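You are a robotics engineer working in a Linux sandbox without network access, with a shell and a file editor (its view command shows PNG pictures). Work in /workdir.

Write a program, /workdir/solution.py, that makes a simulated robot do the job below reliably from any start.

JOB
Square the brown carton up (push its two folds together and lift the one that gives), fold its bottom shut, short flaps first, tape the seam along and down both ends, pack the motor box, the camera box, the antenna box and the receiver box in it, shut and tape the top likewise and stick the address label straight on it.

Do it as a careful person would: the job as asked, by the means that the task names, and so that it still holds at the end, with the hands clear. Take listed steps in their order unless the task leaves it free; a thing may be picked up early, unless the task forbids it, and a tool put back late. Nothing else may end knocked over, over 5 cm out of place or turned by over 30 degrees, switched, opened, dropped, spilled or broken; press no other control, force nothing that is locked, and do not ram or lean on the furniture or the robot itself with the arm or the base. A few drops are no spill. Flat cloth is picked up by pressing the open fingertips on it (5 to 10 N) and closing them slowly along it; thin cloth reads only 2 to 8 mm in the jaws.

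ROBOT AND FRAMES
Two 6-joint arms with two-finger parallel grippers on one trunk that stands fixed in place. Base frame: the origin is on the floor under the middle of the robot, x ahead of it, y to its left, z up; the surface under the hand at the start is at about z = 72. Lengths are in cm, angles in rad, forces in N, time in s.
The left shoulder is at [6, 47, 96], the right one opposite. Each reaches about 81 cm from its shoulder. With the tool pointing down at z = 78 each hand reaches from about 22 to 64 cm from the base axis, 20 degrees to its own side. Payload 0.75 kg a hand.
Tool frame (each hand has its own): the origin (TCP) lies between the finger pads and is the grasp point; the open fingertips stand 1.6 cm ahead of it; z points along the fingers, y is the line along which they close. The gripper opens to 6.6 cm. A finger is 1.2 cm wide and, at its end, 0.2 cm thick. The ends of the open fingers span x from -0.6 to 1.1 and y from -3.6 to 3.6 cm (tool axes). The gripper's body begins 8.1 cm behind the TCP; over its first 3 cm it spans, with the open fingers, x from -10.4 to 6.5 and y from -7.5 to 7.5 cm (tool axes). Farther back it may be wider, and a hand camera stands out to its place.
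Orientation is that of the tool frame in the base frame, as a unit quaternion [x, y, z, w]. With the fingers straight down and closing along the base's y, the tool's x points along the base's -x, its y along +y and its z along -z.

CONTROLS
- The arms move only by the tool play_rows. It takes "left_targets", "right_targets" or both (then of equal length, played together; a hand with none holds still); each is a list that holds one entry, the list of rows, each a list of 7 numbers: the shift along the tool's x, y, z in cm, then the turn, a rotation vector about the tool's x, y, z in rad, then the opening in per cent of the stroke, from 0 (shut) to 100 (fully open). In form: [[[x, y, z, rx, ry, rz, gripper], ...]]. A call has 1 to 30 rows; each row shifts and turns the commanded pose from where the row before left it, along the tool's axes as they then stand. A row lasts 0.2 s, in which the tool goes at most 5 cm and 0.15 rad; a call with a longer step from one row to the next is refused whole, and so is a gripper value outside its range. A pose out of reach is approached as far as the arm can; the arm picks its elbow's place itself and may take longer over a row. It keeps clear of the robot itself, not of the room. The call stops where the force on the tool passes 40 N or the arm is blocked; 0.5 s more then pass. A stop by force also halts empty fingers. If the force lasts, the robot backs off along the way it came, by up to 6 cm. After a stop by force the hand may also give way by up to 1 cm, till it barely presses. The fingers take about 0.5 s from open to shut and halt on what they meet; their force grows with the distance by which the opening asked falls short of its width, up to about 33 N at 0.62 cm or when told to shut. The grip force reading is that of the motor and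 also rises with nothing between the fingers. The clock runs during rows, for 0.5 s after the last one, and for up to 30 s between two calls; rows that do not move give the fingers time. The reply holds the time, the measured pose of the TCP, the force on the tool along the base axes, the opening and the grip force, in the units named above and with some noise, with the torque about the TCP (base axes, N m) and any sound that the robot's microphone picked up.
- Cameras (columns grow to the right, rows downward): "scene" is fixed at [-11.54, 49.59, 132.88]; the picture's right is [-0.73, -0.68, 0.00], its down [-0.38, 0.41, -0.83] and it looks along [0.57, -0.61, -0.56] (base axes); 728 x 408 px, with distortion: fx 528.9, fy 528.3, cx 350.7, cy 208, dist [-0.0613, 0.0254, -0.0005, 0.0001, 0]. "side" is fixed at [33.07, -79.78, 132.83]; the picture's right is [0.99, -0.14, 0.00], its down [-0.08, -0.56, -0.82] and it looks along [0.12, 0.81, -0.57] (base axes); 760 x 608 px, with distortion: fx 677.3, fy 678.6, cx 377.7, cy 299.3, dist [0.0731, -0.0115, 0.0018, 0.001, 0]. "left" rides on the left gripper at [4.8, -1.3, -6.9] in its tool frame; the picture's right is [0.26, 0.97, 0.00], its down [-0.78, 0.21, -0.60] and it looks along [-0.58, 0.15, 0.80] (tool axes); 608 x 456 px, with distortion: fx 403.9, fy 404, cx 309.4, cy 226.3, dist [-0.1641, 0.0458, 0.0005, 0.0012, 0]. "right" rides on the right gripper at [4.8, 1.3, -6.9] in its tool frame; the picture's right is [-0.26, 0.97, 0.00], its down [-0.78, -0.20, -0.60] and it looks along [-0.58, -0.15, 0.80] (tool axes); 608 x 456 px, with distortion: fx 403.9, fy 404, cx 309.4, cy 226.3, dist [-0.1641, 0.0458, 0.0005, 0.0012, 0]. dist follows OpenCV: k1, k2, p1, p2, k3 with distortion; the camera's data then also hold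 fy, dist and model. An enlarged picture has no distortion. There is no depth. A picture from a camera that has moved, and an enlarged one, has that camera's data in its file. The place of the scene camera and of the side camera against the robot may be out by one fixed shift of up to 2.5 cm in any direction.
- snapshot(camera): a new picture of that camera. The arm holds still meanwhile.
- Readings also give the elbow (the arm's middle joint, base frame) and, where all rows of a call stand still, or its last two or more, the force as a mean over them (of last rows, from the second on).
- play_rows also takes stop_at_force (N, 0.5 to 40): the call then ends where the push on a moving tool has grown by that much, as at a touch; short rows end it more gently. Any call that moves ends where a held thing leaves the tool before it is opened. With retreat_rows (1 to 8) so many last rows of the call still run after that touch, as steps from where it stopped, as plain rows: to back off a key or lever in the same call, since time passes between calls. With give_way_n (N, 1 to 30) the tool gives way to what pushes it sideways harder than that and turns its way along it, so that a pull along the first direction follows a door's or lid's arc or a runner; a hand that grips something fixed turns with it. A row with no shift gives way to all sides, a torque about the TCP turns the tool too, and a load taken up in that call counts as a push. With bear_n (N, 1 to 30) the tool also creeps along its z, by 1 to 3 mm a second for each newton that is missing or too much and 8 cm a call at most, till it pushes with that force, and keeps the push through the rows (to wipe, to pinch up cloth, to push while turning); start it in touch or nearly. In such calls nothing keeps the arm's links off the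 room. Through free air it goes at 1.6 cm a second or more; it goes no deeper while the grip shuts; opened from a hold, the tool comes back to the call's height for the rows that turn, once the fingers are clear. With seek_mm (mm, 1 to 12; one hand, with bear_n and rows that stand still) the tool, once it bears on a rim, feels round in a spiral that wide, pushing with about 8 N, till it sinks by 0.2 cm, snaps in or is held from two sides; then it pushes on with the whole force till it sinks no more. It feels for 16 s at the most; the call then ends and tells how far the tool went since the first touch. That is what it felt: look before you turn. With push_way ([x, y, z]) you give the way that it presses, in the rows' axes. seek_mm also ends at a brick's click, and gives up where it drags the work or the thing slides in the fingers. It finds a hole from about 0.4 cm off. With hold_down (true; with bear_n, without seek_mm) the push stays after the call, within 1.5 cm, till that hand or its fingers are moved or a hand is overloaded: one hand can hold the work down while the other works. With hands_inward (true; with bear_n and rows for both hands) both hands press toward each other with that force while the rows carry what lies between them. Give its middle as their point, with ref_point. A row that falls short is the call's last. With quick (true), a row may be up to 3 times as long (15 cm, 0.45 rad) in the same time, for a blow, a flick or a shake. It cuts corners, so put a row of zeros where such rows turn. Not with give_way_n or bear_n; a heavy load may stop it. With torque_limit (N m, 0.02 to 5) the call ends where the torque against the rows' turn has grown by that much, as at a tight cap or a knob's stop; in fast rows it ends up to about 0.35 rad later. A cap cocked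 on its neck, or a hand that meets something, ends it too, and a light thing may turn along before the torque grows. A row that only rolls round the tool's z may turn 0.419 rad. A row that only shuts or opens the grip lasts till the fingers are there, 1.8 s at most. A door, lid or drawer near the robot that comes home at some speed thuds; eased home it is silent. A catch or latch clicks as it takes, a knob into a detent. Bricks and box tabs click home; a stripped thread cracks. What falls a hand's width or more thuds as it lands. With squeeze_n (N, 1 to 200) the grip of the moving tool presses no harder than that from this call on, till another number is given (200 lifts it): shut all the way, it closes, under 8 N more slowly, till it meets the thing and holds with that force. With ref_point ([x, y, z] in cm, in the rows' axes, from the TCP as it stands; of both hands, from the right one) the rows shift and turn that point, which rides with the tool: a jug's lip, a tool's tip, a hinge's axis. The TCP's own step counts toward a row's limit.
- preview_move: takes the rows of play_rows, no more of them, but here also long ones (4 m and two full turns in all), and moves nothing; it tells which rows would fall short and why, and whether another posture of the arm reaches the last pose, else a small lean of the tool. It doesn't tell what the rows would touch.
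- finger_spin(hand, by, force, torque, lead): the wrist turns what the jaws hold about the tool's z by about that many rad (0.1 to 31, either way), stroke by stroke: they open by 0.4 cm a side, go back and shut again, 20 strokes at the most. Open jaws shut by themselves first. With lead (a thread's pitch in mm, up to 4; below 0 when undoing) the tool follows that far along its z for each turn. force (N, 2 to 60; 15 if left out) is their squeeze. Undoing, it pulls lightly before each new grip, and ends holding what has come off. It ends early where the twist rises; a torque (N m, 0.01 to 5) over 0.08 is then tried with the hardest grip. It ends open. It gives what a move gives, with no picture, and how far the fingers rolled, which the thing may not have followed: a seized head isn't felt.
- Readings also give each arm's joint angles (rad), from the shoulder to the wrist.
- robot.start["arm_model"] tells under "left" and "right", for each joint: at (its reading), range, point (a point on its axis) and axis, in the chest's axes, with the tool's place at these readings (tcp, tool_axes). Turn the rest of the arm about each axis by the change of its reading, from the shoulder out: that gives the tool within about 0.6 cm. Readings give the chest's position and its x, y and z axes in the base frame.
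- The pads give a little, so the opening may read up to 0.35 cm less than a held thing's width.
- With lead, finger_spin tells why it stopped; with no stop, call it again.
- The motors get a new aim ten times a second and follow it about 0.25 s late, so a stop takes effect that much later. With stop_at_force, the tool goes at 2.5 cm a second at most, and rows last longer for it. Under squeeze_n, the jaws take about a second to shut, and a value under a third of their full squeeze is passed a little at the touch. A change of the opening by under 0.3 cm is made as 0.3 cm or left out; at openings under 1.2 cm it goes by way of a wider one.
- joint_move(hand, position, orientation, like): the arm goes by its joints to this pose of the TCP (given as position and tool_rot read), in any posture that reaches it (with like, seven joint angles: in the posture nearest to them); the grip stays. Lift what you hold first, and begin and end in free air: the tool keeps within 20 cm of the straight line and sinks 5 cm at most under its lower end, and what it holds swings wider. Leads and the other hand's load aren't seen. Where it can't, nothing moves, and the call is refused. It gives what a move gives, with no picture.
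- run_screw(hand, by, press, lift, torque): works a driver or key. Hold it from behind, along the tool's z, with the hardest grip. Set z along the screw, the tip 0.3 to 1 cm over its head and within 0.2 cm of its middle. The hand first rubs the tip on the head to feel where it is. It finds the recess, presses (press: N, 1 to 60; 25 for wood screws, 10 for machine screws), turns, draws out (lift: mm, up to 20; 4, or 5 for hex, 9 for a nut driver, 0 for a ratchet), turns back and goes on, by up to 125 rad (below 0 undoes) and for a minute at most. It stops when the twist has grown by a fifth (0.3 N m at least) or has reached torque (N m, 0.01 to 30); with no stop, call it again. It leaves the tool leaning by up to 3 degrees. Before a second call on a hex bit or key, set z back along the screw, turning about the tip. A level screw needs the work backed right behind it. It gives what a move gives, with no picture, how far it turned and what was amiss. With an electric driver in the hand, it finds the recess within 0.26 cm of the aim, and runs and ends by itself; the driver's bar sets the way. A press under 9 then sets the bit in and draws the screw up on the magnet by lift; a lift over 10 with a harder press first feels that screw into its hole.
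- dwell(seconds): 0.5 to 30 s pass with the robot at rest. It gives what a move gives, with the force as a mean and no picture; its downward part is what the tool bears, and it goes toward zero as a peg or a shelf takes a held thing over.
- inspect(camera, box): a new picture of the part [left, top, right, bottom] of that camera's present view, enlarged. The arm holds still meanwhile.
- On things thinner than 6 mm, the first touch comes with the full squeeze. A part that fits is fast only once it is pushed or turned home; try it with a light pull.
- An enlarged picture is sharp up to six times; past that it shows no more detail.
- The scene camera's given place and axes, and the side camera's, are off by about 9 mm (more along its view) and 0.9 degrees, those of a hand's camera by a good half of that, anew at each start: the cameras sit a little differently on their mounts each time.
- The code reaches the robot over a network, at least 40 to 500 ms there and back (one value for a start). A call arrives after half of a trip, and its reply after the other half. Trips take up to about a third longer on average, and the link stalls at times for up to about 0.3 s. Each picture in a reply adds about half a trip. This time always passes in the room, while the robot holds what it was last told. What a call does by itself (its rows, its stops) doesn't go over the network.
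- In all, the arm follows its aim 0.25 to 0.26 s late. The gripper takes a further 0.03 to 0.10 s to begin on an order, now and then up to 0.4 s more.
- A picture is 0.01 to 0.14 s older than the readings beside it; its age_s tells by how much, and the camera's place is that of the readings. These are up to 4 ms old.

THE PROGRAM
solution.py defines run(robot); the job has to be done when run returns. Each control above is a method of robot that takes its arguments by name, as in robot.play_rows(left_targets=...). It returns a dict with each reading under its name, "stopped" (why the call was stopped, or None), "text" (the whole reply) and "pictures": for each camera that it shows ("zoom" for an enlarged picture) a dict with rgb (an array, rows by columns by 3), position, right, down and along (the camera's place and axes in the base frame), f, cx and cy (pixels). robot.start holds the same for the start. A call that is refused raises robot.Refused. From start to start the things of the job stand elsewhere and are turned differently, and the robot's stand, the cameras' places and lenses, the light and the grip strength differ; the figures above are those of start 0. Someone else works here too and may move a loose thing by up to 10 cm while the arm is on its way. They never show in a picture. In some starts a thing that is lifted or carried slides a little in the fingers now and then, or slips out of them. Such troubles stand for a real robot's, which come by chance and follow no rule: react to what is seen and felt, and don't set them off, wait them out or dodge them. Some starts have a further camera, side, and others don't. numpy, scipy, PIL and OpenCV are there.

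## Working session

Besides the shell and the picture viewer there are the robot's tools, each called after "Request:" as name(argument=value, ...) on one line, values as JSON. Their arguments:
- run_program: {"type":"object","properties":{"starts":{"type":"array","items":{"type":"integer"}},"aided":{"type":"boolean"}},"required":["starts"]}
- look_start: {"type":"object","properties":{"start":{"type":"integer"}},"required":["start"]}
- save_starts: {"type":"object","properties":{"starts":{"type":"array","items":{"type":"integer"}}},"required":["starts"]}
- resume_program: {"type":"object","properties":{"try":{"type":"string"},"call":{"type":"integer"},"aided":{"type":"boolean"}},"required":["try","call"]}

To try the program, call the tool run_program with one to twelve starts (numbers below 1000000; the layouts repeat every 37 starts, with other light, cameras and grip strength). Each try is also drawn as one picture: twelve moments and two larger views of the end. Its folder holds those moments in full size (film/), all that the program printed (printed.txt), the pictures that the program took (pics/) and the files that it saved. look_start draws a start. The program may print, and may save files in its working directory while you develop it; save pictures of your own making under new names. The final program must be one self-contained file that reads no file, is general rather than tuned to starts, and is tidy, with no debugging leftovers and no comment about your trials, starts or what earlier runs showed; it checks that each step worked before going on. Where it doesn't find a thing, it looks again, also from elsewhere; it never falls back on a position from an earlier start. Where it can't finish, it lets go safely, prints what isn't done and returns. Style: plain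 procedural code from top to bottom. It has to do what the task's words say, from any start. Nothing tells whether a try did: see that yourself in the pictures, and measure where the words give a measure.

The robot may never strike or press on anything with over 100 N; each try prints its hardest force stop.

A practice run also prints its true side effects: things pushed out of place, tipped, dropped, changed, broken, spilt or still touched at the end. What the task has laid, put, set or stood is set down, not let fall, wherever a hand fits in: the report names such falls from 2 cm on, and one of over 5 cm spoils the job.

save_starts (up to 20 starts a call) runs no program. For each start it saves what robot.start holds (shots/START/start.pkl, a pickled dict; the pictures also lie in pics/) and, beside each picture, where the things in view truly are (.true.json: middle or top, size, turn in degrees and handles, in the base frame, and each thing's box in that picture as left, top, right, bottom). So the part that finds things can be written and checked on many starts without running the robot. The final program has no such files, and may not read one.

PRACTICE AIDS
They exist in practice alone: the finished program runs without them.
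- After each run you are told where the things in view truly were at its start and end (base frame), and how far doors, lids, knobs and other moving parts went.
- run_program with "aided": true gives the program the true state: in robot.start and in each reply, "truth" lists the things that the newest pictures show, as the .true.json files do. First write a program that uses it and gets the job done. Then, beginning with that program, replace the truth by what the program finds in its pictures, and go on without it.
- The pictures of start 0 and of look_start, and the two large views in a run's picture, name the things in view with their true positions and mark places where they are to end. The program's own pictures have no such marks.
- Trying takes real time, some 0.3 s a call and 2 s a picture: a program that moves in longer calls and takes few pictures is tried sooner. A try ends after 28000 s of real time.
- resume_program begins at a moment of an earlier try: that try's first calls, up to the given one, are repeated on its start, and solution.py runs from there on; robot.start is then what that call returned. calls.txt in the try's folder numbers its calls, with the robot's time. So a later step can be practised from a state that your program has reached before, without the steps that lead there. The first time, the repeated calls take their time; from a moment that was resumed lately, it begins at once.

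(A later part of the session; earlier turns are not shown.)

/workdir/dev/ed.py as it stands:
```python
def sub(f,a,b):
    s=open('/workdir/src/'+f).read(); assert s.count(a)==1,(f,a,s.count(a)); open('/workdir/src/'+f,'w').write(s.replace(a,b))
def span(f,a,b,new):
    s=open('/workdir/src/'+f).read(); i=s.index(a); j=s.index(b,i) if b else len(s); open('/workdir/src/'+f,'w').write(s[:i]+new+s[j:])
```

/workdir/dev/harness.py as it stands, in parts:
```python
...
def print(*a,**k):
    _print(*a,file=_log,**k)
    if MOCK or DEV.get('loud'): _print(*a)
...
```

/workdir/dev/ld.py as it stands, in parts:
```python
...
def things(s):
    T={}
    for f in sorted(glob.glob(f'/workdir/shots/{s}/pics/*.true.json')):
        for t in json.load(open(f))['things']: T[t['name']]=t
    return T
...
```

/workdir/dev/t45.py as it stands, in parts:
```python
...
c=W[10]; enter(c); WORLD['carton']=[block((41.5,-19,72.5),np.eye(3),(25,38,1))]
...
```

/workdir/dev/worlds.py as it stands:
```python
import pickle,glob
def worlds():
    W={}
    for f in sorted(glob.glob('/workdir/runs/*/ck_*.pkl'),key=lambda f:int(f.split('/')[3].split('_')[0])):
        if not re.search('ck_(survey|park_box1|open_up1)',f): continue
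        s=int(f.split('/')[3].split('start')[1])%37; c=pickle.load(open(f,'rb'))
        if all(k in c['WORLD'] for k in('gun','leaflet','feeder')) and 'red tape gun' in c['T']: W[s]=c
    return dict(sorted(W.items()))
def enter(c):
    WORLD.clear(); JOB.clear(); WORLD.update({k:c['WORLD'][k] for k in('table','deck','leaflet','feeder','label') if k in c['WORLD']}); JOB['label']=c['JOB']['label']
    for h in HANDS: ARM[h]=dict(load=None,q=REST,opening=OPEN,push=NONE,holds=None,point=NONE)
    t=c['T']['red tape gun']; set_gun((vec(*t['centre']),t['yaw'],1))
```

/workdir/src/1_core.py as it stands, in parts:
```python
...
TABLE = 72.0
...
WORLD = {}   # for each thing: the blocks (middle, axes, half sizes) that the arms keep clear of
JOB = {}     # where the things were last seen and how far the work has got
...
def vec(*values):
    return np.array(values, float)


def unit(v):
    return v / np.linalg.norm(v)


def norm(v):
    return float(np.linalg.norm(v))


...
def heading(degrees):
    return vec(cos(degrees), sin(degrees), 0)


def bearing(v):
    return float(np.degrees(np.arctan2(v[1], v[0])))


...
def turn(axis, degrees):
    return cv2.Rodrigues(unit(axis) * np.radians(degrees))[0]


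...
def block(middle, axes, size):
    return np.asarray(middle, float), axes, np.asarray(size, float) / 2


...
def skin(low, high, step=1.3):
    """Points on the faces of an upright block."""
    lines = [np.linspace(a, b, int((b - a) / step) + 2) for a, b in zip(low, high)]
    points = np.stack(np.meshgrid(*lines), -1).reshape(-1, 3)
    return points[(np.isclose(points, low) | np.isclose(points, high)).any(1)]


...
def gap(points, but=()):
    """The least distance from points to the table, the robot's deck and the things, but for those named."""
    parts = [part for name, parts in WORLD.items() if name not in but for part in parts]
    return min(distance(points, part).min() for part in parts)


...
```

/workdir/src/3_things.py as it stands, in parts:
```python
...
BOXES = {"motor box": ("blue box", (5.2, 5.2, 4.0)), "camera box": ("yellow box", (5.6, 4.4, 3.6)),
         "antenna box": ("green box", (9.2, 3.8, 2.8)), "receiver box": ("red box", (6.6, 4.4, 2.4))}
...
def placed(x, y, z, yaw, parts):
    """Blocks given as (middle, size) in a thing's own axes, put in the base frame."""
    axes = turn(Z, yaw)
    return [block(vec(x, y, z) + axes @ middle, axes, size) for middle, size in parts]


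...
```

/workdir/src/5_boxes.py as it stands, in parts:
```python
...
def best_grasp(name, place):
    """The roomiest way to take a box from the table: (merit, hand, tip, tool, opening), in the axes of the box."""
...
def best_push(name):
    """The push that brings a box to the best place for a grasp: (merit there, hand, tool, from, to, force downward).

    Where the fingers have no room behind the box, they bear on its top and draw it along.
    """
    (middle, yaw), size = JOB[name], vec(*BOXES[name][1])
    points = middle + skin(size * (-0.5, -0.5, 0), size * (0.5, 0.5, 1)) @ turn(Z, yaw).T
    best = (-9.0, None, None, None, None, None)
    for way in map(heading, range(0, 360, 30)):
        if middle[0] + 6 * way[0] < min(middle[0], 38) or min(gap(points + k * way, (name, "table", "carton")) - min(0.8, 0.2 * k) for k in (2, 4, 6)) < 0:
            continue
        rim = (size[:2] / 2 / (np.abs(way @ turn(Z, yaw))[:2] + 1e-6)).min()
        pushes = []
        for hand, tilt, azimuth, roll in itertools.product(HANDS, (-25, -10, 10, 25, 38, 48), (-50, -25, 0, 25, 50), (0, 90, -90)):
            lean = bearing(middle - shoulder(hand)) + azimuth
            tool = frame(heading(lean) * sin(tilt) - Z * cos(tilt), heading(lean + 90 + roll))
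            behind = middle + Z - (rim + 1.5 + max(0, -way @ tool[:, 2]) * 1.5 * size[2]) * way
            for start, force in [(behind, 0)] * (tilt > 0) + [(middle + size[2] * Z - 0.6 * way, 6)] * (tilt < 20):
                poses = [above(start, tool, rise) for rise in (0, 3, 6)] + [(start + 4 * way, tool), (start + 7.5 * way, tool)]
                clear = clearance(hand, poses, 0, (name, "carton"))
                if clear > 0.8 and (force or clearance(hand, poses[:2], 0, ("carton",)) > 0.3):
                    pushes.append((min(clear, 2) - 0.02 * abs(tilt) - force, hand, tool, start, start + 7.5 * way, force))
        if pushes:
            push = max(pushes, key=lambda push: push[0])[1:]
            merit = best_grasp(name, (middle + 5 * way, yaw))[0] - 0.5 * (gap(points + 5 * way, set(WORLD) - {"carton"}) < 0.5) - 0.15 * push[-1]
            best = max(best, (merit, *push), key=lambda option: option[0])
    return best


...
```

View /workdir/dev/tabs.png

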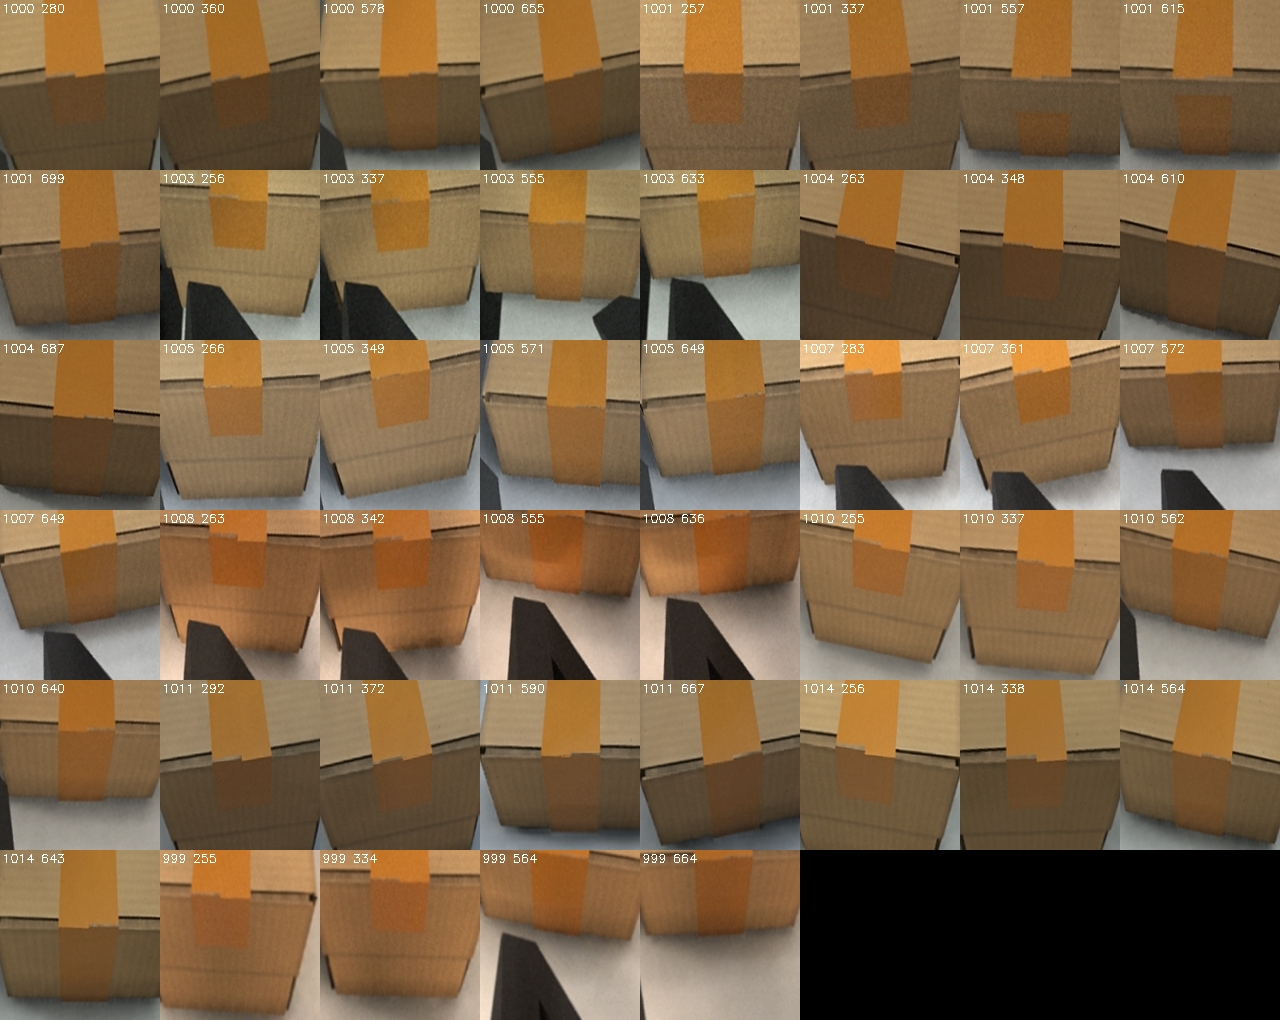

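```bash
cd /workdir && cp -r src bak/src_1930 && python3 - <<'E'
import sys; sys.path.insert(0,'dev')
from ed import *
sub('5_boxes.py','''    best = (-9.0, None, None, None, None, None)
    for way in map(heading, range(0, 360, 30)):
        if middle[0] + 6 * way[0] < min(middle[0], 38) or min(gap(points + k * way, (name, "table", "carton")) - min(0.8, 0.2 * k) for k in (2, 4, 6)) < 0:
            continue
''','''    best = (-9.0, None, None, None, None, None)
    for way in map(heading, range(0, 360, 30)):
        now, *later = (gap(points + k * way, (name, "table", "carton")) for k in (0, 2, 4, 6))
        if middle[0] + 6 * way[0] < min(middle[0], 38) or min(later) < min(0.8, now - 0.3):
            continue
''')
sub('5_boxes.py','''* (tilt < 20):''','''* (tilt < 40):''')
sub('5_boxes.py','''            merit = best_grasp(name, (middle + 5 * way, yaw))[0] - 0.5 * (gap(points + 5 * way, set(WORLD) - {"carton"}) < 0.5) - 0.15 * push[-1]
            best = max(best, (merit, *push), key=lambda option: option[0])
''','''            merit = max(best_grasp(name, (middle + 5 * way, yaw))[0], -2 - 0.1 * norm(middle + 5 * way - vec(40, 10, TABLE)))
            merit -= 0.5 * (gap(points + 5 * way, set(WORLD) - {"carton"}) < 0.5) + 0.15 * push[-1]
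            best = max(best, (merit, *push), key=lambda option: option[0])
''')
E
dev/ex t45.py | sed -n 5,9p; cat dev/r; cat > dev/t46.py <<'E'
exec(open('worlds.py').read())
W=worlds(); rng=np.random.default_rng(int(sys.argv[1])); n=bad=0; t0=time.time()
while time.time()-t0<float(sys.argv[2]):
    s=int(rng.integers(37)); c=W[s]; enter(c); T=things(s) if glob.glob(f'/workdir/shots/{s}/pics/*.true.json') else c['T']
    WORLD['carton']=[block((41.5,-60,60),np.eye(3),(2,2,1))]
    name=list(BOXES)[rng.integers(4)]; size=vec(*BOXES[name][1])
    if name not in T: continue
    t=T[name]; a=rng.uniform(0,360); mid=vec(*t['centre'][:2],TABLE)+rng.uniform(4,10)*heading(a); yaw=t['yaw']+rng.uniform(-20,20)
    pts=mid+skin(size*(-.5,-.5,0),size*(.5,.5,1))@turn(Z,yaw).T
    if gap(pts,('table','carton'))<0 or mid[0]<24: continue
    n+=1; trail=[]; m0=mid.copy()
    for pushes in range(7):
        JOB[name]=(mid,yaw); WORLD[name]=placed(*mid,yaw,[(Z*size[2]/2,size)])
        merit,hand,*_=best_grasp(name,JOB[name])
        better,*push=best_push(name) if merit<1.6 and pushes<6 else (merit,)
        if better<merit+0.4: break
        way=unit(push[3]-push[2]); trail.append((round(bearing(way)),push[-1])); mid=mid+5*way
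    if hand is None or len(trail)>1: print('FAIL' if hand is None else 'ok',s,name,m0[:2],round(yaw),trail,round(merit,1),'feeder',WORLD['feeder'][0][0][:2],flush=True)
    bad+=hand is None
print(n,bad)
E
(dev/ex t46.py 1 100 > dev/o1.txt &  dev/ex t46.py 2 100 > dev/o2.txt; wait); cat dev/o1.txt dev/o2.txt
```

```text
(51.8, 4.8) (np.float64(1.6832047795723448), 'left') 0.5 (np.float64(2.1999999999999997), 'left') (array([56.9,  4.8, 73. ]), array([49.4,  4.8, 73. ]), 0) 5.9
(57.2, 5.4) (-9.0, None) 1.0 (np.float64(0.6799999999999997), 'left') (array([57.8,  5.4, 74.8]), array([50.3,  5.4, 74.8]), 6) 2.3
(56.7, 5.4) (-9.0, None) 1.0 (np.float64(1.2799999999999998), 'left') (array([57.3,  5.4, 74.8]), array([49.8,  5.4, 74.8]), 6) 2.1
(57.7, 5.6) (-9.0, None) 1.0 (np.float64(0.5032047795723451), 'left') (array([58.3,  5.6, 74.8]), array([50.8,  5.6, 74.8]), 6) 2.6
(57.5, 6) (-9.0, None) 1.0 (np.float64(1.2799999999999998), 'left') (array([58.1,  6. , 74.8]), array([50.6,  6. , 74.8]), 6) 1.8
#!/bin/bash
# r [ck [stop]] : build the whole-job dev version; FILM="name:rows ..." films steps
cd /workdir; python3 - "$@" > dev/m0.py <<'P'
import sys,os
a=sys.argv[1:]+['','']
print("def main(robot):")
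for f in os.environ.get('FILM','').split(): print("    filmed(%r,%s)"%tuple(f.split(':')))
print("    DEV['loud']=%r; whole(robot,%r,%r)"%(bool(os.environ.get('LOUD')),a[0] if a[0] not in('','-') else None,a[1] or None))
P
dev/mk dev/m0.py
FAIL 15 receiver box [63.32  8.  ] 111 [] -9.0 feeder [58.43 17.79]
231 1
259 0
```

```bash
cd /workdir && cp solution.py bak/final_139.py && dev/r
```

```text
19:26:40
```

Request:
run_program(starts=[1001,1009,1015,1016], aided=true)

```text
start 1001: the program ran to its end; ended at 1329 s after 694 calls; force stops 0; side effects: none; picture: runs/140_start1001/film.png
truly, at the start (base frame, cm): brown carton middle [41.5, -11.5, 72.2], turned -90.0 degrees; motor box middle [30.5, 19.5, 74.0], turned -86.0 degrees; brown carton inside top [37.0, -11.5, 79.8], turned -90.0 degrees; camera box middle [28.0, 12.7, 73.8], turned 6.0 degrees; antenna box middle [42.2, 23.3, 73.4], turned 20.0 degrees; receiver box middle [47.1, 4.9, 73.2], turned 104.0 degrees; address label middle [51.8, 17.0, 79.5], turned -90.0 degrees; brown carton back wall middle [41.5, -26.5, 73.1], turned to 178.0 degrees (shut 90.0, open 0.0); brown carton back bottom flap middle [32.6, -26.5, 73.1], turned to 0.0 degrees (shut 90.0, open 0.0); brown carton front bottom flap middle [32.6, -11.5, 72.2], turned to 0.0 degrees (shut 90.0, open 0.0); brown carton left wall middle [41.5, -8.0, 72.8], turned to 2.0 degrees (shut 90.0, open 0.0); brown carton left bottom flap middle [33.0, -8.0, 72.8], turned to 0.0 degrees (shut 90.0, open 0.0); brown carton right wall middle [41.5, -30.0, 72.4], turned to 2.0 degrees (shut 90.0, open 0.0); brown carton right bottom flap middle [33.0, -30.0, 72.4], turned to -0.0 degrees (shut 90.0, open 0.0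); brown carton back top flap middle [50.4, -26.5, 73.1], turned to 0.0 degrees (shut 90.0, open 0.0); brown carton front top flap middle [50.4, -11.5, 72.2], turned to 0.0 degrees (shut 90.0, open 0.0)
truly, at the end (base frame, cm): brown carton middle [46.0, -12.2, 77.2], turned -86.0 degrees; motor box middle [41.9, -11.1, 74.5], turned 90.0 degrees; brown carton inside top [38.3, -12.7, 72.8], turned -86.0 degrees; camera box middle [34.8, -11.8, 74.3], turned -86.0 degrees; antenna box middle [42.3, -18.7, 74.1], turned -89.0 degrees; receiver box middle [36.1, -18.6, 73.9], turned 92.0 degrees; address label middle [35.0, -12.2, 82.5], turned -175.0 degrees; brown carton right top flap middle [38.8, -20.2, 81.8], turned to 91.9 degrees (shut 90.0, open 0.0); brown carton right wall middle [39.1, -24.0, 77.2], turned to 88.6 degrees (shut 90.0, open 0.0); brown carton back top flap middle [34.5, -13.3, 82.3], turned to 90.4 degrees (shut 90.0, open 0.0); red tape gun middle [45.4, -52.2, 74.9], turned 5.0 degrees; brown carton front top flap middle [42.2, -12.5, 82.3], turned to 90.4 degrees (shut 90.0, open 0.0); brown carton back wall middle [30.7, -13.5, 77.2], turned to 91.4 degrees (shut 90.0, open 0.0); brown carton left top flap middle [38.0, -5.5, 81.5], turned to 96.2 degrees (shut 90.0, open 0.0); brown carton back bottom flap middle [34.5, -13.3, 72.2], turned to 90.0 degrees (shut 90.0, open 0.0); label feeder middle [55.6, 17.0, 75.7], turned -90.0 degrees
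truly, parts that move: brown carton back wall turns from 90 (shut) to 0 (open) degrees: 178 at the start, 45 to 178 on the way, 91.4 at the end; brown carton back bottom flap turns from 90 (shut) to 0 (open) degrees: 0 at the start, -0.3 to 90.7 on the way, 90 at the end; brown carton front bottom flap turns from 90 (shut) to 0 (open) degrees: 0 at the start, -0.9 to 90.6 on the way, 90 at the end; brown carton left wall turns from 90 (shut) to 0 (open) degrees: 2 at the start, 2 to 135 on the way, 88.6 at the end; brown carton left bottom flap turns from 90 (shut) to 0 (open) degrees: 0 at the start, 0 to 172 on the way, 89.7 at the end; brown carton right wall turns from 90 (shut) to 0 (open) degrees: 2 at the start, 2 to 135 on the way, 88.6 at the end; brown carton right bottom flap turns from 90 (shut) to 0 (open) degrees: -0 at the start, -0 to 172 on the way, 89.8 at the end; brown carton back top flap turns from 90 (shut) to 0 (open) degrees: 0 at the start, -67 to 90.6 on the way, 90.4 at the end
END travel1 t 1329.1 calls 694 real 1244

start 1009: the program ran to its end; ended at 1405 s after 719 calls; force stops 0; side effects: none; picture: runs/140_start1009/film.png
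truly, at the start (base frame, cm): brown carton middle [41.5, -11.5, 72.2], turned -90.0 degrees; motor box middle [38.3, 17.5, 74.0], turned -150.0 degrees; brown carton inside top [37.0, -11.5, 79.8], turned -90.0 degrees; camera box middle [29.3, 5.0, 73.8], turned 141.0 degrees; antenna box middle [51.8, 4.8, 73.4], turned -86.0 degrees; receiver box middle [39.1, 6.4, 73.2], turned 167.0 degrees; address label middle [51.8, 17.0, 79.5], turned -90.0 degrees; brown carton back wall middle [41.5, -26.5, 73.1], turned to 178.0 degrees (shut 90.0, open 0.0); brown carton front bottom flap middle [32.6, -11.5, 72.2], turned to 0.0 degrees (shut 90.0, open 0.0); brown carton left wall middle [41.5, -8.0, 72.8], turned to 2.0 degrees (shut 90.0, open 0.0); brown carton back bottom flap middle [32.6, -26.5, 73.1], turned to 0.0 degrees (shut 90.0, open 0.0); brown carton left bottom flap middle [33.0, -8.0, 72.8], turned to 0.0 degrees (shut 90.0, open 0.0); brown carton right wall middle [41.5, -30.0, 72.4], turned to 2.0 degrees (shut 90.0, open 0.0); brown carton right bottom flap middle [33.0, -30.0, 72.4], turned to -0.0 degrees (shut 90.0, open 0.0); brown carton front top flap middle [50.4, -11.5, 72.2], turned to 0.0 degrees (shut 90.0, open 0.0); brown carton back top flap middle [50.4, -26.5, 73.1], turned to 0.0 degrees (shut 90.0, open 0.0)
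truly, at the end (base frame, cm): brown carton middle [45.0, -13.5, 77.2], turned -88.0 degrees; motor box middle [40.7, -11.7, 74.6], turned 91.0 degrees; brown carton inside top [37.3, -13.8, 72.8], turned -88.0 degrees; camera box middle [33.6, -12.3, 74.4], turned 91.0 degrees; antenna box middle [40.4, -19.1, 74.1], turned 88.0 degrees; receiver box middle [34.5, -18.7, 73.9], turned -90.0 degrees; address label middle [33.8, -13.7, 82.5], turned -178.0 degrees; brown carton right top flap middle [37.5, -21.2, 81.9], turned to 90.1 degrees (shut 90.0, open 0.0); brown carton right wall middle [37.6, -25.0, 77.2], turned to 89.1 degrees (shut 90.0, open 0.0); brown carton back top flap middle [33.5, -14.1, 82.3], turned to 90.3 degrees (shut 90.0, open 0.0); brown carton front top flap middle [41.2, -13.7, 82.3], turned to 90.3 degrees (shut 90.0, open 0.0); red tape gun middle [45.4, -53.0, 74.9], turned 5.0 degrees; brown carton right bottom flap middle [37.5, -21.2, 72.5], turned to 89.7 degrees (shut 90.0, open 0.0); brown carton back wall middle [29.6, -14.2, 77.2], turned to 90.9 degrees (shut 90.0, open 0.0); brown carton left top flap middle [37.1, -6.5, 81.7], turned to 92.9 degrees (shut 90.0, open 0.0); brown carton back bottom flap middle [33.5, -14.1, 72.2], turned to 90.0 degrees (shut 90.0, open 0.0)
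truly, parts that move: brown carton back wall turns from 90 (shut) to 0 (open) degrees: 178 at the start, 45 to 178 on the way, 90.9 at the end; brown carton front bottom flap turns from 90 (shut) to 0 (open) degrees: 0 at the start, 0 to 90.6 on the way, 90 at the end; brown carton left wall turns from 90 (shut) to 0 (open) degrees: 2 at the start, 2 to 135 on the way, 89.1 at the end; brown carton back bottom flap turns from 90 (shut) to 0 (open) degrees: 0 at the start, 0 to 90.5 on the way, 90 at the end; brown carton left bottom flap turns from 90 (shut) to 0 (open) degrees: 0 at the start, 0 to 172 on the way, 89.7 at the end; brown carton right wall turns from 90 (shut) to 0 (open) degrees: 2 at the start, 2 to 135 on the way, 89.1 at the end; brown carton right bottom flap turns from 90 (shut) to 0 (open) degrees: -0 at the start, -0 to 172 on the way, 89.7 at the end; brown carton front top flap turns from 90 (shut) to 0 (open) degrees: 0 at the start, -69.5 to 90.5 on the way, 90.3 at the end
END travel1 t 1405.0 calls 719 real 1343 
 park_box4@81 put_on_deck>go>move: the right hand fell short of its way 
 tape_half2@292 take_gun>move>play: stopped in row 15 (right hand): the held thing left the tool

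start 1015: the program ran to its end; ended at 1591 s after 790 calls; force stops 0; side effects: none; picture: runs/140_start1015/film.png
truly, at the start (base frame, cm): brown carton middle [43.8, -24.2, 72.2], turned -79.0 degrees; motor box middle [37.4, 1.5, 74.0], turned -75.0 degrees; brown carton inside top [39.4, -25.1, 79.8], turned -79.0 degrees; camera box middle [53.7, 7.8, 73.8], turned -105.0 degrees; antenna box middle [61.2, -8.7, 73.4], turned -129.0 degrees; receiver box middle [48.0, -2.7, 73.2], turned 61.0 degrees; address label middle [61.9, 6.7, 79.5], turned -86.0 degrees; brown carton left wall middle [43.1, -20.8, 72.8], turned to 2.0 degrees (shut 90.0, open 0.0); brown carton left bottom flap middle [34.8, -22.4, 72.8], turned to 0.0 degrees (shut 90.0, open 0.0); brown carton front bottom flap middle [35.1, -26.0, 72.2], turned to 0.0 degrees (shut 90.0, open 0.0); brown carton back wall middle [46.7, -38.9, 73.1], turned to 178.0 degrees (shut 90.0, open 0.0); brown carton back bottom flap middle [38.0, -40.7, 73.1], turned to 0.0 degrees (shut 90.0, open 0.0); brown carton left top flap middle [51.4, -19.1, 72.8], turned to 0.0 degrees (shut 90.0, open 0.0); brown carton front top flap middle [52.5, -22.4, 72.2], turned to 0.0 degrees (shut 90.0, open 0.0); brown carton back top flap middle [55.5, -37.1, 73.1], turned to 0.0 degrees (shut 90.0, open 0.0); red tape gun middle [53.5, -54.6, 74.9], turned 4.0 degrees
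truly, at the end (base frame, cm): brown carton middle [46.7, -11.3, 77.2], turned -85.0 degrees; motor box middle [42.8, -10.0, 74.6], turned -179.0 degrees; brown carton inside top [39.1, -12.0, 72.8], turned -85.0 degrees; camera box middle [35.7, -10.5, 74.4], turned 95.0 degrees; antenna box middle [42.7, -17.9, 74.1], turned 91.0 degrees; receiver box middle [36.7, -17.8, 73.9], turned -89.0 degrees; address label middle [35.8, -14.5, 82.5], turned -174.0 degrees; brown carton right top flap middle [39.7, -19.4, 81.8], turned to 91.2 degrees (shut 90.0, open 0.0); brown carton right wall middle [40.0, -23.2, 77.2], turned to 89.4 degrees (shut 90.0, open 0.0); brown carton back top flap middle [35.2, -12.5, 82.3], turned to 90.4 degrees (shut 90.0, open 0.0); brown carton front top flap middle [42.9, -11.7, 82.3], turned to 90.3 degrees (shut 90.0, open 0.0); brown carton back wall middle [31.4, -12.8, 77.2], turned to 90.6 degrees (shut 90.0, open 0.0); red tape gun middle [54.2, -53.9, 74.9], turned 5.0 degrees; brown carton left top flap middle [38.5, -4.7, 81.6], turned to 94.8 degrees (shut 90.0, open 0.0); brown carton back bottom flap middle [35.2, -12.5, 72.2], turned to 90.0 degrees (shut 90.0, open 0.0)
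truly, parts that move: brown carton left wall turns from 90 (shut) to 0 (open) degrees: 2 at the start, 2 to 135 on the way, 89.4 at the end; brown carton left bottom flap turns from 90 (shut) to 0 (open) degrees: 0 at the start, 0 to 172 on the way, 89.7 at the end; brown carton front bottom flap turns from 90 (shut) to 0 (open) degrees: 0 at the start, 0 to 90.5 on the way, 90 at the end; brown carton back wall turns from 90 (shut) to 0 (open) degrees: 178 at the start, 45 to 178 on the way, 90.6 at the end; brown carton back bottom flap turns from 90 (shut) to 0 (open) degrees: 0 at the start, 0 to 90.5 on the way, 90 at the end; brown carton left top flap turns from 90 (shut) to 0 (open) degrees: 0 at the start, -0.5 to 172 on the way, 94.8 at the end; brown carton front top flap turns from 90 (shut) to 0 (open) degrees: 0 at the start, -64.5 to 90.6 on the way, 90.3 at the end; brown carton back top flap turns from 90 (shut) to 0 (open) degrees: 0 at the start, -68.8 to 90.5 on the way, 90.4 at the end
END travel1 t 1591.0 calls 790 real 1412 
 pack_box3@471 : something is in the way of the antenna box

start 1016: the program ran to its end; ended at 1518 s after 750 calls; force stops 0; side effects: none; picture: runs/140_start1016/film.png
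truly, at the start (base frame, cm): brown carton middle [44.7, -2.6, 72.2], turned -77.0 degrees; motor box middle [37.7, 31.3, 74.0], turned 96.0 degrees; brown carton inside top [40.4, -3.7, 79.8], turned -77.0 degrees; camera box middle [30.7, 10.1, 73.8], turned -159.0 degrees; antenna box middle [55.8, 16.3, 73.4], turned -26.0 degrees; receiver box middle [45.8, 15.8, 73.2], turned 67.0 degrees; address label middle [52.3, 27.6, 79.5], turned -89.0 degrees; brown carton front bottom flap middle [36.1, -4.7, 72.2], turned to 0.0 degrees (shut 90.0, open 0.0); brown carton left bottom flap middle [35.7, -1.1, 72.8], turned to 0.0 degrees (shut 90.0, open 0.0); brown carton back bottom flap middle [39.5, -19.3, 73.1], turned to 0.0 degrees (shut 90.0, open 0.0); brown carton left wall middle [44.0, 0.8, 72.8], turned to 2.0 degrees (shut 90.0, open 0.0); brown carton right bottom flap middle [40.7, -22.6, 72.4], turned to -0.0 degrees (shut 90.0, open 0.0); brown carton back wall middle [48.1, -17.2, 73.1], turned to 178.0 degrees (shut 90.0, open 0.0); brown carton right wall middle [48.9, -20.7, 72.4], turned to 2.0 degrees (shut 90.0, open 0.0); brown carton left top flap middle [52.2, 2.7, 72.8], turned to 0.0 degrees (shut 90.0, open 0.0); brown carton front top flap middle [53.4, -0.6, 72.2], turned to 0.0 degrees (shut 90.0, open 0.0)
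truly, at the end (base frame, cm): brown carton middle [47.2, -8.6, 77.2], turned -86.0 degrees; motor box middle [42.7, -7.1, 74.6], turned -90.0 degrees; brown carton inside top [39.5, -9.1, 72.8], turned -86.0 degrees; camera box middle [35.6, -8.6, 74.3], turned 93.0 degrees; antenna box middle [43.1, -15.0, 74.1], turned -86.0 degrees; receiver box middle [36.5, -15.2, 73.9], turned 91.0 degrees; address label middle [35.4, -8.6, 82.5], turned -175.0 degrees; brown carton right top flap middle [39.9, -16.5, 81.8], turned to 91.1 degrees (shut 90.0, open 0.0); brown carton right wall middle [40.2, -20.3, 77.2], turned to 89.1 degrees (shut 90.0, open 0.0); brown carton back top flap middle [35.6, -9.5, 82.3], turned to 90.4 degrees (shut 90.0, open 0.0); label feeder middle [56.1, 27.7, 75.7], turned -89.0 degrees; red tape gun middle [56.4, -39.6, 74.9], turned -6.0 degrees; brown carton front top flap middle [43.3, -8.8, 82.3], turned to 90.4 degrees (shut 90.0, open 0.0); brown carton right bottom flap middle [39.9, -16.5, 72.5], turned to 89.7 degrees (shut 90.0, open 0.0); brown carton back wall middle [31.8, -9.8, 77.2], turned to 90.9 degrees (shut 90.0, open 0.0); power lead middle [33.2, -64.2, 72.3]
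truly, parts that move: brown carton front bottom flap turns from 90 (shut) to 0 (open) degrees: 0 at the start, -1.5 to 90.8 on the way, 90 at the end; brown carton left bottom flap turns from 90 (shut) to 0 (open) degrees: 0 at the start, 0 to 172 on the way, 89.7 at the end; brown carton back bottom flap turns from 90 (shut) to 0 (open) degrees: 0 at the start, -1.5 to 90.9 on the way, 90 at the end; brown carton left wall turns from 90 (shut) to 0 (open) degrees: 2 at the start, 2 to 135 on the way, 89.1 at the end; brown carton right bottom flap turns from 90 (shut) to 0 (open) degrees: -0 at the start, -0 to 172 on the way, 89.7 at the end; brown carton back wall turns from 90 (shut) to 0 (open) degrees: 178 at the start, 45 to 178 on the way, 90.9 at the end; brown carton right wall turns from 90 (shut) to 0 (open) degrees: 2 at the start, 2 to 135 on the way, 89.1 at the end; brown carton left top flap turns from 90 (shut) to 0 (open) degrees: 0 at the start, 0 to 172 on the way, 94.9 at the end
END travel1 t 1518.0 calls 750 real 1559 
 pack_box3@450 : something is in the way of the antenna box 
 slow@723
```

```bash
cd /workdir && dev/tq 140 && grep -h "sunk\|hung" runs/140_start1001/log.txt | tr '\n' ';' && echo && python3 dev/tabs.py 140; grep -n "" runs/140_start1009/log.txt | sed -n '/park_box4/,/open_up/p' | cut -c1-200 | head -50; grep -n "laid\|pinch" runs/140_start1015/log.txt | cut -c1-200
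```

```text
140/1001 1 le 10.6, 0.8 ov 13.7,-1.8 w2 12.6,-4.2 ta 12.7,-5.9 up 10.1,  1. v-0.2 off(0.3 -2.1 0.7) ag 12.7,-6.8 0.30 0.29
140/1001 2 le 10.2, 0.7 ov 13.1,-1.8 w2 12.2,-4.5 ta 12.1,-6.1 up 12.2,-0.6 v 0.1 off(-0.4 -2.3 0.3) ag  12.,-6.8 0.31 0.27
140/1001 3 le  9.7,  1. ov 13.2, -2. w2 12.3,-4.7 ta 12.2,-6.6 up 12.3,-0.8 v  2. off(-0.4 -2.4 0.5) ag 12.3,-7.5 0.28 0.26
140/1001 4 le  9.9, 0.9 ov 13.2, -2. w2 12.4,-4.8 ta 12.5,-6.8 up 12.4, -1. v 1.1 off(0. -2.2 0.4) ag 12.5,-7.6 0.32 0.30
140/1009 1 le 12.5,-1.8 ov 14.4,-2.7 w2 12.4,-4.1 ta 12.4,-6.1 up 10.5, 0.9 v 0.3 off(0.2 -2.3 0.5) ag 12.4,-6.7 0.26 0.23
140/1009 2 le 10.3, 0.9 ov  14.,-2.3 w2 12.2,-4.2 ta 12.2,-6.2 up 10.1, 0.9 v-0.1 off(0.5 -1.8 1.) ag 12.3,-7.1 0.23 0.20
140/1009 3 le 12.3,-1.2 ov 14.6,-2.5 w2 12.3,-4.2 ta 12.2,-6.4 up 11.4, 0.2 v 0.6 off(1. -2.3 0.5) ag 12.8,-7.3 0.27 0.25
140/1009 4 le 12.4,-1.1 ov 14.7,-2.3 w2 12.2,-4.1 ta 12.4,-6.3 up 11.6, 0.3 v 0.7 off(0.8 -2.3 0.5) ag 12.7,-6.8 0.25 0.24
140/1015 1 le 10.1,  1. ov 14.3,-2.7 w2 12.5,-4.1 ta 12.6,-6.2 up 11.6, 0.8 v 1.8 off(-0.4 -1.5 1.) ag 12.6,-6.9 0.59 0.57
140/1015 2 le  10., 0.8 ov 14.4,-3.4 w2  12.,-4.5 ta  12.,-6.5 up 11.9,-0.7 v 0.4 off(-0.3 -2.4 0.3) ag 12.1,-7.3 0.36 0.34
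140/1015 3 le  9.9, 0.9 ov 13.2,-1.8 w2 12.2,-4.5 ta 12.2,-6.5 up  10., 0.8 v-0.5 off(1.1 -2. 0.8) ag 12.3, -7. 0.57 0.50
140/1015 4 le 10.3, 0.7 ov 13.6,-1.8 w2 12.4,-4.3 ta 12.4,-6.2 up  9.8, 0.8 v -0. off(0.4 -2.2 0.6) ag 12.5,-6.9 0.51 0.46
140/1016 1 le 10.2, 0.7 ov 13.8,-2.5 w2 12.4,-4.8 ta 12.3,-6.9 up 12.4,-1.1 v 0.9 off(0.1 -2.5 0.5) ag 12.5,-7.6 0.40 0.41
140/1016 2 le  9.7, 0.8 ov 13.7,-2.9 w2 12.3, -5. ta 12.3,-6.9 up 12.2,-1.2 v 0.8 off(-0.3 -2.3 0.6) ag 12.1,-7.3 0.48 0.49
140/1016 3 le  9.8, 0.9 ov 13.5,-1.9 w2 12.3,-4.6 ta 12.2,-6.4 up 11.3, 0.4 v 0.5 off(1. -2.1 0.6) ag 12.3,-7.1 0.37 0.35
140/1016 4 le  9.9, 0.7 ov 13.5,-2.3 w2 12.5,-4.9 ta 12.5,-6.8 up 12.5,-0.9 v 1.3 off(0.3 -2.5 0.5) ag 12.6,-7.8 0.51 0.50
   hung [3.99 0.23 0.99 0.9 ];   sunk 1.08;   sunk 0.16;   hung [1.   0.41 1.01 0.91];   sunk 1.32;   sunk 0.01;   hung [1.48 0.57 0.84 0.9 ];   sunk 1.02;   sunk 0.58;   hung [1.47 0.46 1.06 0.92];   sunk 0.90;   sunk 0.61;
18:CHECKPOINT park_box4 call 67 t=120.5 real=121
19:     123.8 antenna box err [ 0.3 -0.5] yaw 0.4 q=0.63 cpu 0.2 
20:     130.2 antenna box err [ 0.  -0.6] yaw -3.6 q=0.66 cpu 0.3 
21:TROUBLE 143.4 call 81 park_box:1184 > put_on_deck:1162 > go:417 > move:413 > play:2358 > play:367 the right hand fell short of its way
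22:   at t=143.4 l p=[ 36.2  39.4 106.2] p-aim=[-0.32  0.21  0.  ] lag=[ 13  17 -15 -13   5   8] F=[ 3. -1. -1.] w=6.59
23:   at t=143.4 r p=[  3.3 -14.1  85.3] p-aim=[0. 0. 0.] lag=[0 0 0 0 0 0] F=[ 4.  0. 10.] w=3.62
24:park box: the right hand fell short of its way
25:     161.1 motor box err [ 0.3 -0.4] yaw -0.3 q=0.64 cpu 0.2 
26:CHECKPOINT open_up1 call 93 t=161.1 real=152
243:   pinch (1.44, 32, -1, 25, -20, -1)
246:   pinch (2.01, 13, -1, 25, -20, -1)
250:   laid [-0.1  -0.28  0.  ] -4.54576374091333 0.8591323480373476
252:   laid [0.11 0.   0.  ] -0.3714353153865346 0.9006658154864644
256:   laid [ 0.23 -2.45  0.  ] 1.5721357658467667 0.8467891229879788
259:   laid [ 0.52 -2.34  0.  ] 0.6565119696409738 0.8870391593491735Traceback (most recent call last):
  File "/workdir/dev/tabs.py", line 24, in <module>
    rows+=[rows[0]*0]*(-len(rows)%8)
           ~~~~^^^
IndexError: list index out of range
```

View /workdir/dev/tabs.png

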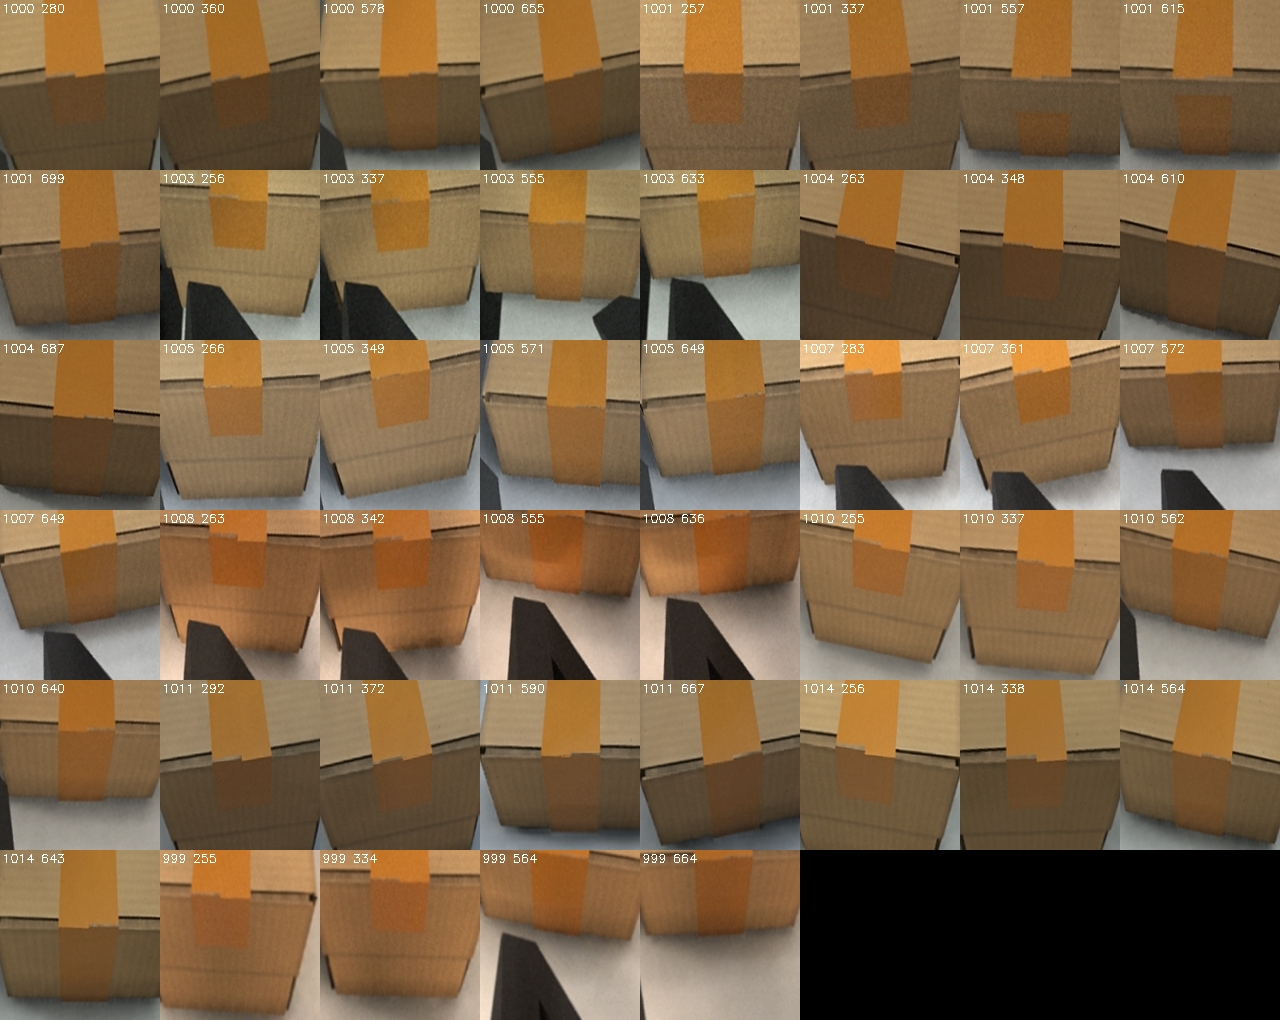

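```bash
cd /workdir && grep -n "def see" -A22 dev/harness.py | cut -c1-260; sed -n '/tape_half3/,/tape_half4/p' runs/140_start1001/log.txt | cut -c1-230 | head -40
```

```text
130:def see(tag):
131-    spy(); t=DEV['T']['red tape gun']; c=np.array(t['centre']); d=c-t['handles'][0]; tip,tool=pose('right'); old='' if 'red tape gun' in DEV['fresh'] else 'OLD'
132-    if 'hung' in JOB and ARM['right']['load'] is not None:
133-        gz=unit(np.cross(d,tool[:,1])); gx=turn(gz,-10.3)@unit(d); gy=np.cross(gz,gx); P=c+14.4*gx-5.05*gy; l=gx@tool; s=''
134-        if 'carton' in JOB: M,u,v=true_carton(); r=P-M-5.5*Z; s='uvz %s'%vec(r@u,r@v,r[2]).round(1)
135-        print('  %s t=%s roller'%(tag,now()),s,'swivel %.1f (%.1f) play %.1f'%(np.degrees(np.arctan2(l[0],l[2])),JOB['hung'][0],np.degrees(np.arcsin(l[1]))),'off model',((P-tip)@tool-ARM['right']['point']).round(1),'F',np.round(LINK['reply']['right_contact
136-    else: print('  ',tag,'gun',t['centre'],t['yaw'],t.get('tilt'),old)
137-def tapes():
138-    for n,t in DEV['T'].items():
139-        if 'tape' in n and n!='red tape gun': print('   TAPE',{k:x for k,x in t.items() if k!='box'})
140-if __import__('os').getcwd()=='/tmp/mock':
141-    def find_gun(*a): return True
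142-    def find_box(*a): return True
143-    def find_label(*a): return True
144-    def picture(h): return {}
145-    def measure_gun(): note_gun(float(__import__('os').environ.get('SW',-6)),1.8,0.9)
146-    def check_gun(): pass
147:    def see(t): pass
148-    def pose(hand): return aim(hand)
149-def log():
150-    if __import__('os').getcwd()=='/tmp/mock': return
151-    spy(); M,u,v=true_carton(); print('   M',M,'yaw %.0f'%bearing(u),'tilt',DEV['T']['brown carton']['tilt'],*[f"{h[0]} uvz={((pose(h)[0]-M)@np.column_stack([u,v,Z])).round(1)} err={(pose(h)[0]-aim(h)[0]).round(1)}" for h in HANDS])
152-def gunlog(tag):
153-    if __import__('os').getcwd()=='/tmp/mock': return
154-    spy(); t=DEV['T']['red tape gun']; tip,tool=pose('right'); print('  ',tag,'handle in tool',((np.array(t['handles'][0])-tip)@tool).round(1),'centre',((np.array(t['centre'])-tip)@tool).round(1),'c',t['centre'],'yaw',t['yaw'],'tilt',t.get('tilt'),'w',widt
155-def boxes():
156-    if __import__('os').getcwd()=='/tmp/mock': return
157-    M,u,v=true_carton()
158-    for n in BOXES:
159-        t=DEV['T'][n]; print('   ',n,((np.array(t['centre'])-M)@np.column_stack([u,v,Z])+(0,0,M[2]-BOXES[n][1][2]/2)).round(1),'yaw %.0f'%wrap(t['yaw']-bearing(u),180),'tilt',t.get('tilt'),'' if n in DEV['fresh'] else 'OLD',end=';')
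160-    print()
161-def lab(tag):
162-    if __import__('os').getcwd()=='/tmp/mock': return
163-    spy(); t=DEV['T']['address label']; M,u,v=true_carton(); ax=np.column_stack([u,v,Z])
164-    print('   label',tag,((np.array(t['centre'])-M)@ax).round(1),'askew %.0f'%wrap(t['yaw']+90-bearing(u),180),'tilt',t.get('tilt'),t.get('foot_top_z'),'left tip',((pose('left')[0]-M)@ax).round(1),'M',M.round(1),'' if 'address label' in DEV['fresh'] else '
165-if __import__('os').getcwd()=='/tmp/mock':
166:    def sees_laid_label(slope): JOB["laid"]=label_place(JOB["pinch"][0]),0; return True
167-    def agreement(*a): return 1,1
168-def twlog(tag,plan):
169-    if __import__('os').getcwd()=='/tmp/mock': return
170-    spy(); t=DEV['T']['brown carton']; u=heading(t['yaw']); d=lambda f:f('left')[0]-f('right')[0]; m=lambda f:(f('left')[0]+f('right')[0])/2
171-    print('   tw',tag,'plan %.1f'%plan,'true-plan %.1f'%wrap(t['yaw']-plan,180),'hands-aim %.1f'%wrap(bearing(d(pose))-bearing(d(aim))),'span %.1f'%(norm(d(pose))-norm(d(aim))),'mid err',(m(pose)-m(aim)).round(1),'mid',m(pose).round(1),'true',(t['centre']+
172-def flog(tag):
173-    if MOCK: return
174-    spy(); M,u,v=true_carton(); print('  ',tag,*[f"{h[0]} err={((pose(h)[0]-aim(h)[0])@np.column_stack([u,v,Z])).round(1)}" for h in HANDS],end=''); angles()
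175-_play=play
176-def play(tracks,**o):
177-    k=DEV.get('film')
178-    if not k or MOCK or o: return _play(tracks,**o)
179-    n=max(len(t) for t in tracks.values())
180-    for i in range(0,n,k):
181-        _play({h:t[i:i+k] or t[-1:] for h,t in tracks.items()}); T=DEV['T']
182-        if ARM['right']['holds']==('gun',): see('f%d'%DEV['n']); continue
183-        spy(); c=T['brown carton']
184-        print('   film',DEV['n'],c['centre'],c['yaw'],c['tilt'],'S',T.get('brown carton right wall',{}).get('now'),*[f"{h[0]} {pose(h)[0].round(1)} e{(pose(h)[0]-aim(h)[0]).round(1)}" for h in HANDS])
185-def filmed(name,k):
186-    f=globals()[name]
187-    def g(*a,**kw):
188-        DEV['film']=k
CHECKPOINT tape_half3 call 489 t=935.7 real=856
     940.2 carton  x 36.8 y -13.1 yaw -92.8 N50 R95 F50 L95 err [ 0.3 -0.2  0. ] yaw 0.2 q=0.88 cpu 2.7
     953.1 gun err [-0.4 -0.5] yaw -0.0 q=0.76 cpu 0.3 (old)
   close 0.94 6810 [-0.02 -0.01  0.  ] -0.7262188285232396
   hung [1.48 0.57 0.84 0.9 ]
  down t=980.7 roller uvz [-1.1  0.5  1.2] swivel 0.7 (1.5) play -0.5 off model [-0.   0.2 -1. ] F [6. 4. 2.] w 2.17 grip 32.1 
   sunk 1.02
      982.2 heard: rip
  down t=982.2 roller uvz [-1.6  1.   0.7] swivel 0.5 (1.5) play -0.2 off model [-0.1  0.3  0.1] F [1. 0. 6.] w 2.17 grip 32.1 
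   sunk 0.58
      983.4 heard: rip
      987.6 heard: rip, rip, rip
  edge t=987.6 roller uvz [8.6 0.8 0.7] swivel 0.4 (1.5) play 1.9 off model [-0.2  1.1  1. ] F [9. 4. 7.] w 2.17 grip 32.1 
      991.7 heard: rip
  leant t=991.7 roller uvz [9.7 0.1 1. ] swivel 0.4 (1.5) play 4.3 off model [-0.3  2.   1.1] F [ 1. -0.  2.] w 2.21 grip 32.7 
  over t=994.0 roller uvz [13.2  0.  -2. ] swivel 0.6 (1.5) play 0.2 off model [-0.2  0.4  0.9] F [ 0. -2.  2.] w 2.17 grip 31.7 
      996.3 heard: rip
  w2 t=996.3 roller uvz [12.3  0.8 -4.7] swivel 0.7 (1.5) play -6.4 off model [-0.1 -2.2  0.5] F [  8. -16.  -8.] w 2.28 grip 33.4 
  tab t=998.3 roller uvz [12.2  1.3 -6.6] swivel 0.9 (1.5) play -6.0 off model [-0.2 -2.1  0.6] F [  0. -12.   2.] w 2.29 grip 33.2 
  up t=1002.2 roller uvz [12.3  2.  -0.8] swivel 0.2 (1.5) play -6.8 off model [-0.4 -2.4  0.5] F [  1.  -9. -12.] w 2.3 grip 33.1 
  again t=1005.7 roller uvz [12.3  0.8 -7.5] swivel 0.6 (1.5) play -6.4 off model [-0.3 -2.2  0.6] F [ 1. -6.  2.] w 2.28 grip 33.0 
      1008.8 heard: snap
  off t=1011.8 roller uvz [23.5 -0.  -6.9] swivel 0.4 (1.5) play -6.5 off model [-0.3 -2.2  0.4] F [-10.   2.  -6.] w 2.27 grip 32.5 
   contrast [0.68 0.68]
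   contrast [0.63 0.63]
   contrast [0.57 0.56]
   contrast [0.3  0.28]
   contrast [0.27 0.26]
   carton [28.8, -12.5, 77.2] 88.0 90 Bt=90.5 Ft=90.7 Lt=97.8 Rt=94.1
CHECKPOINT tape_half4 call 543 t=1031.6 real=945
```

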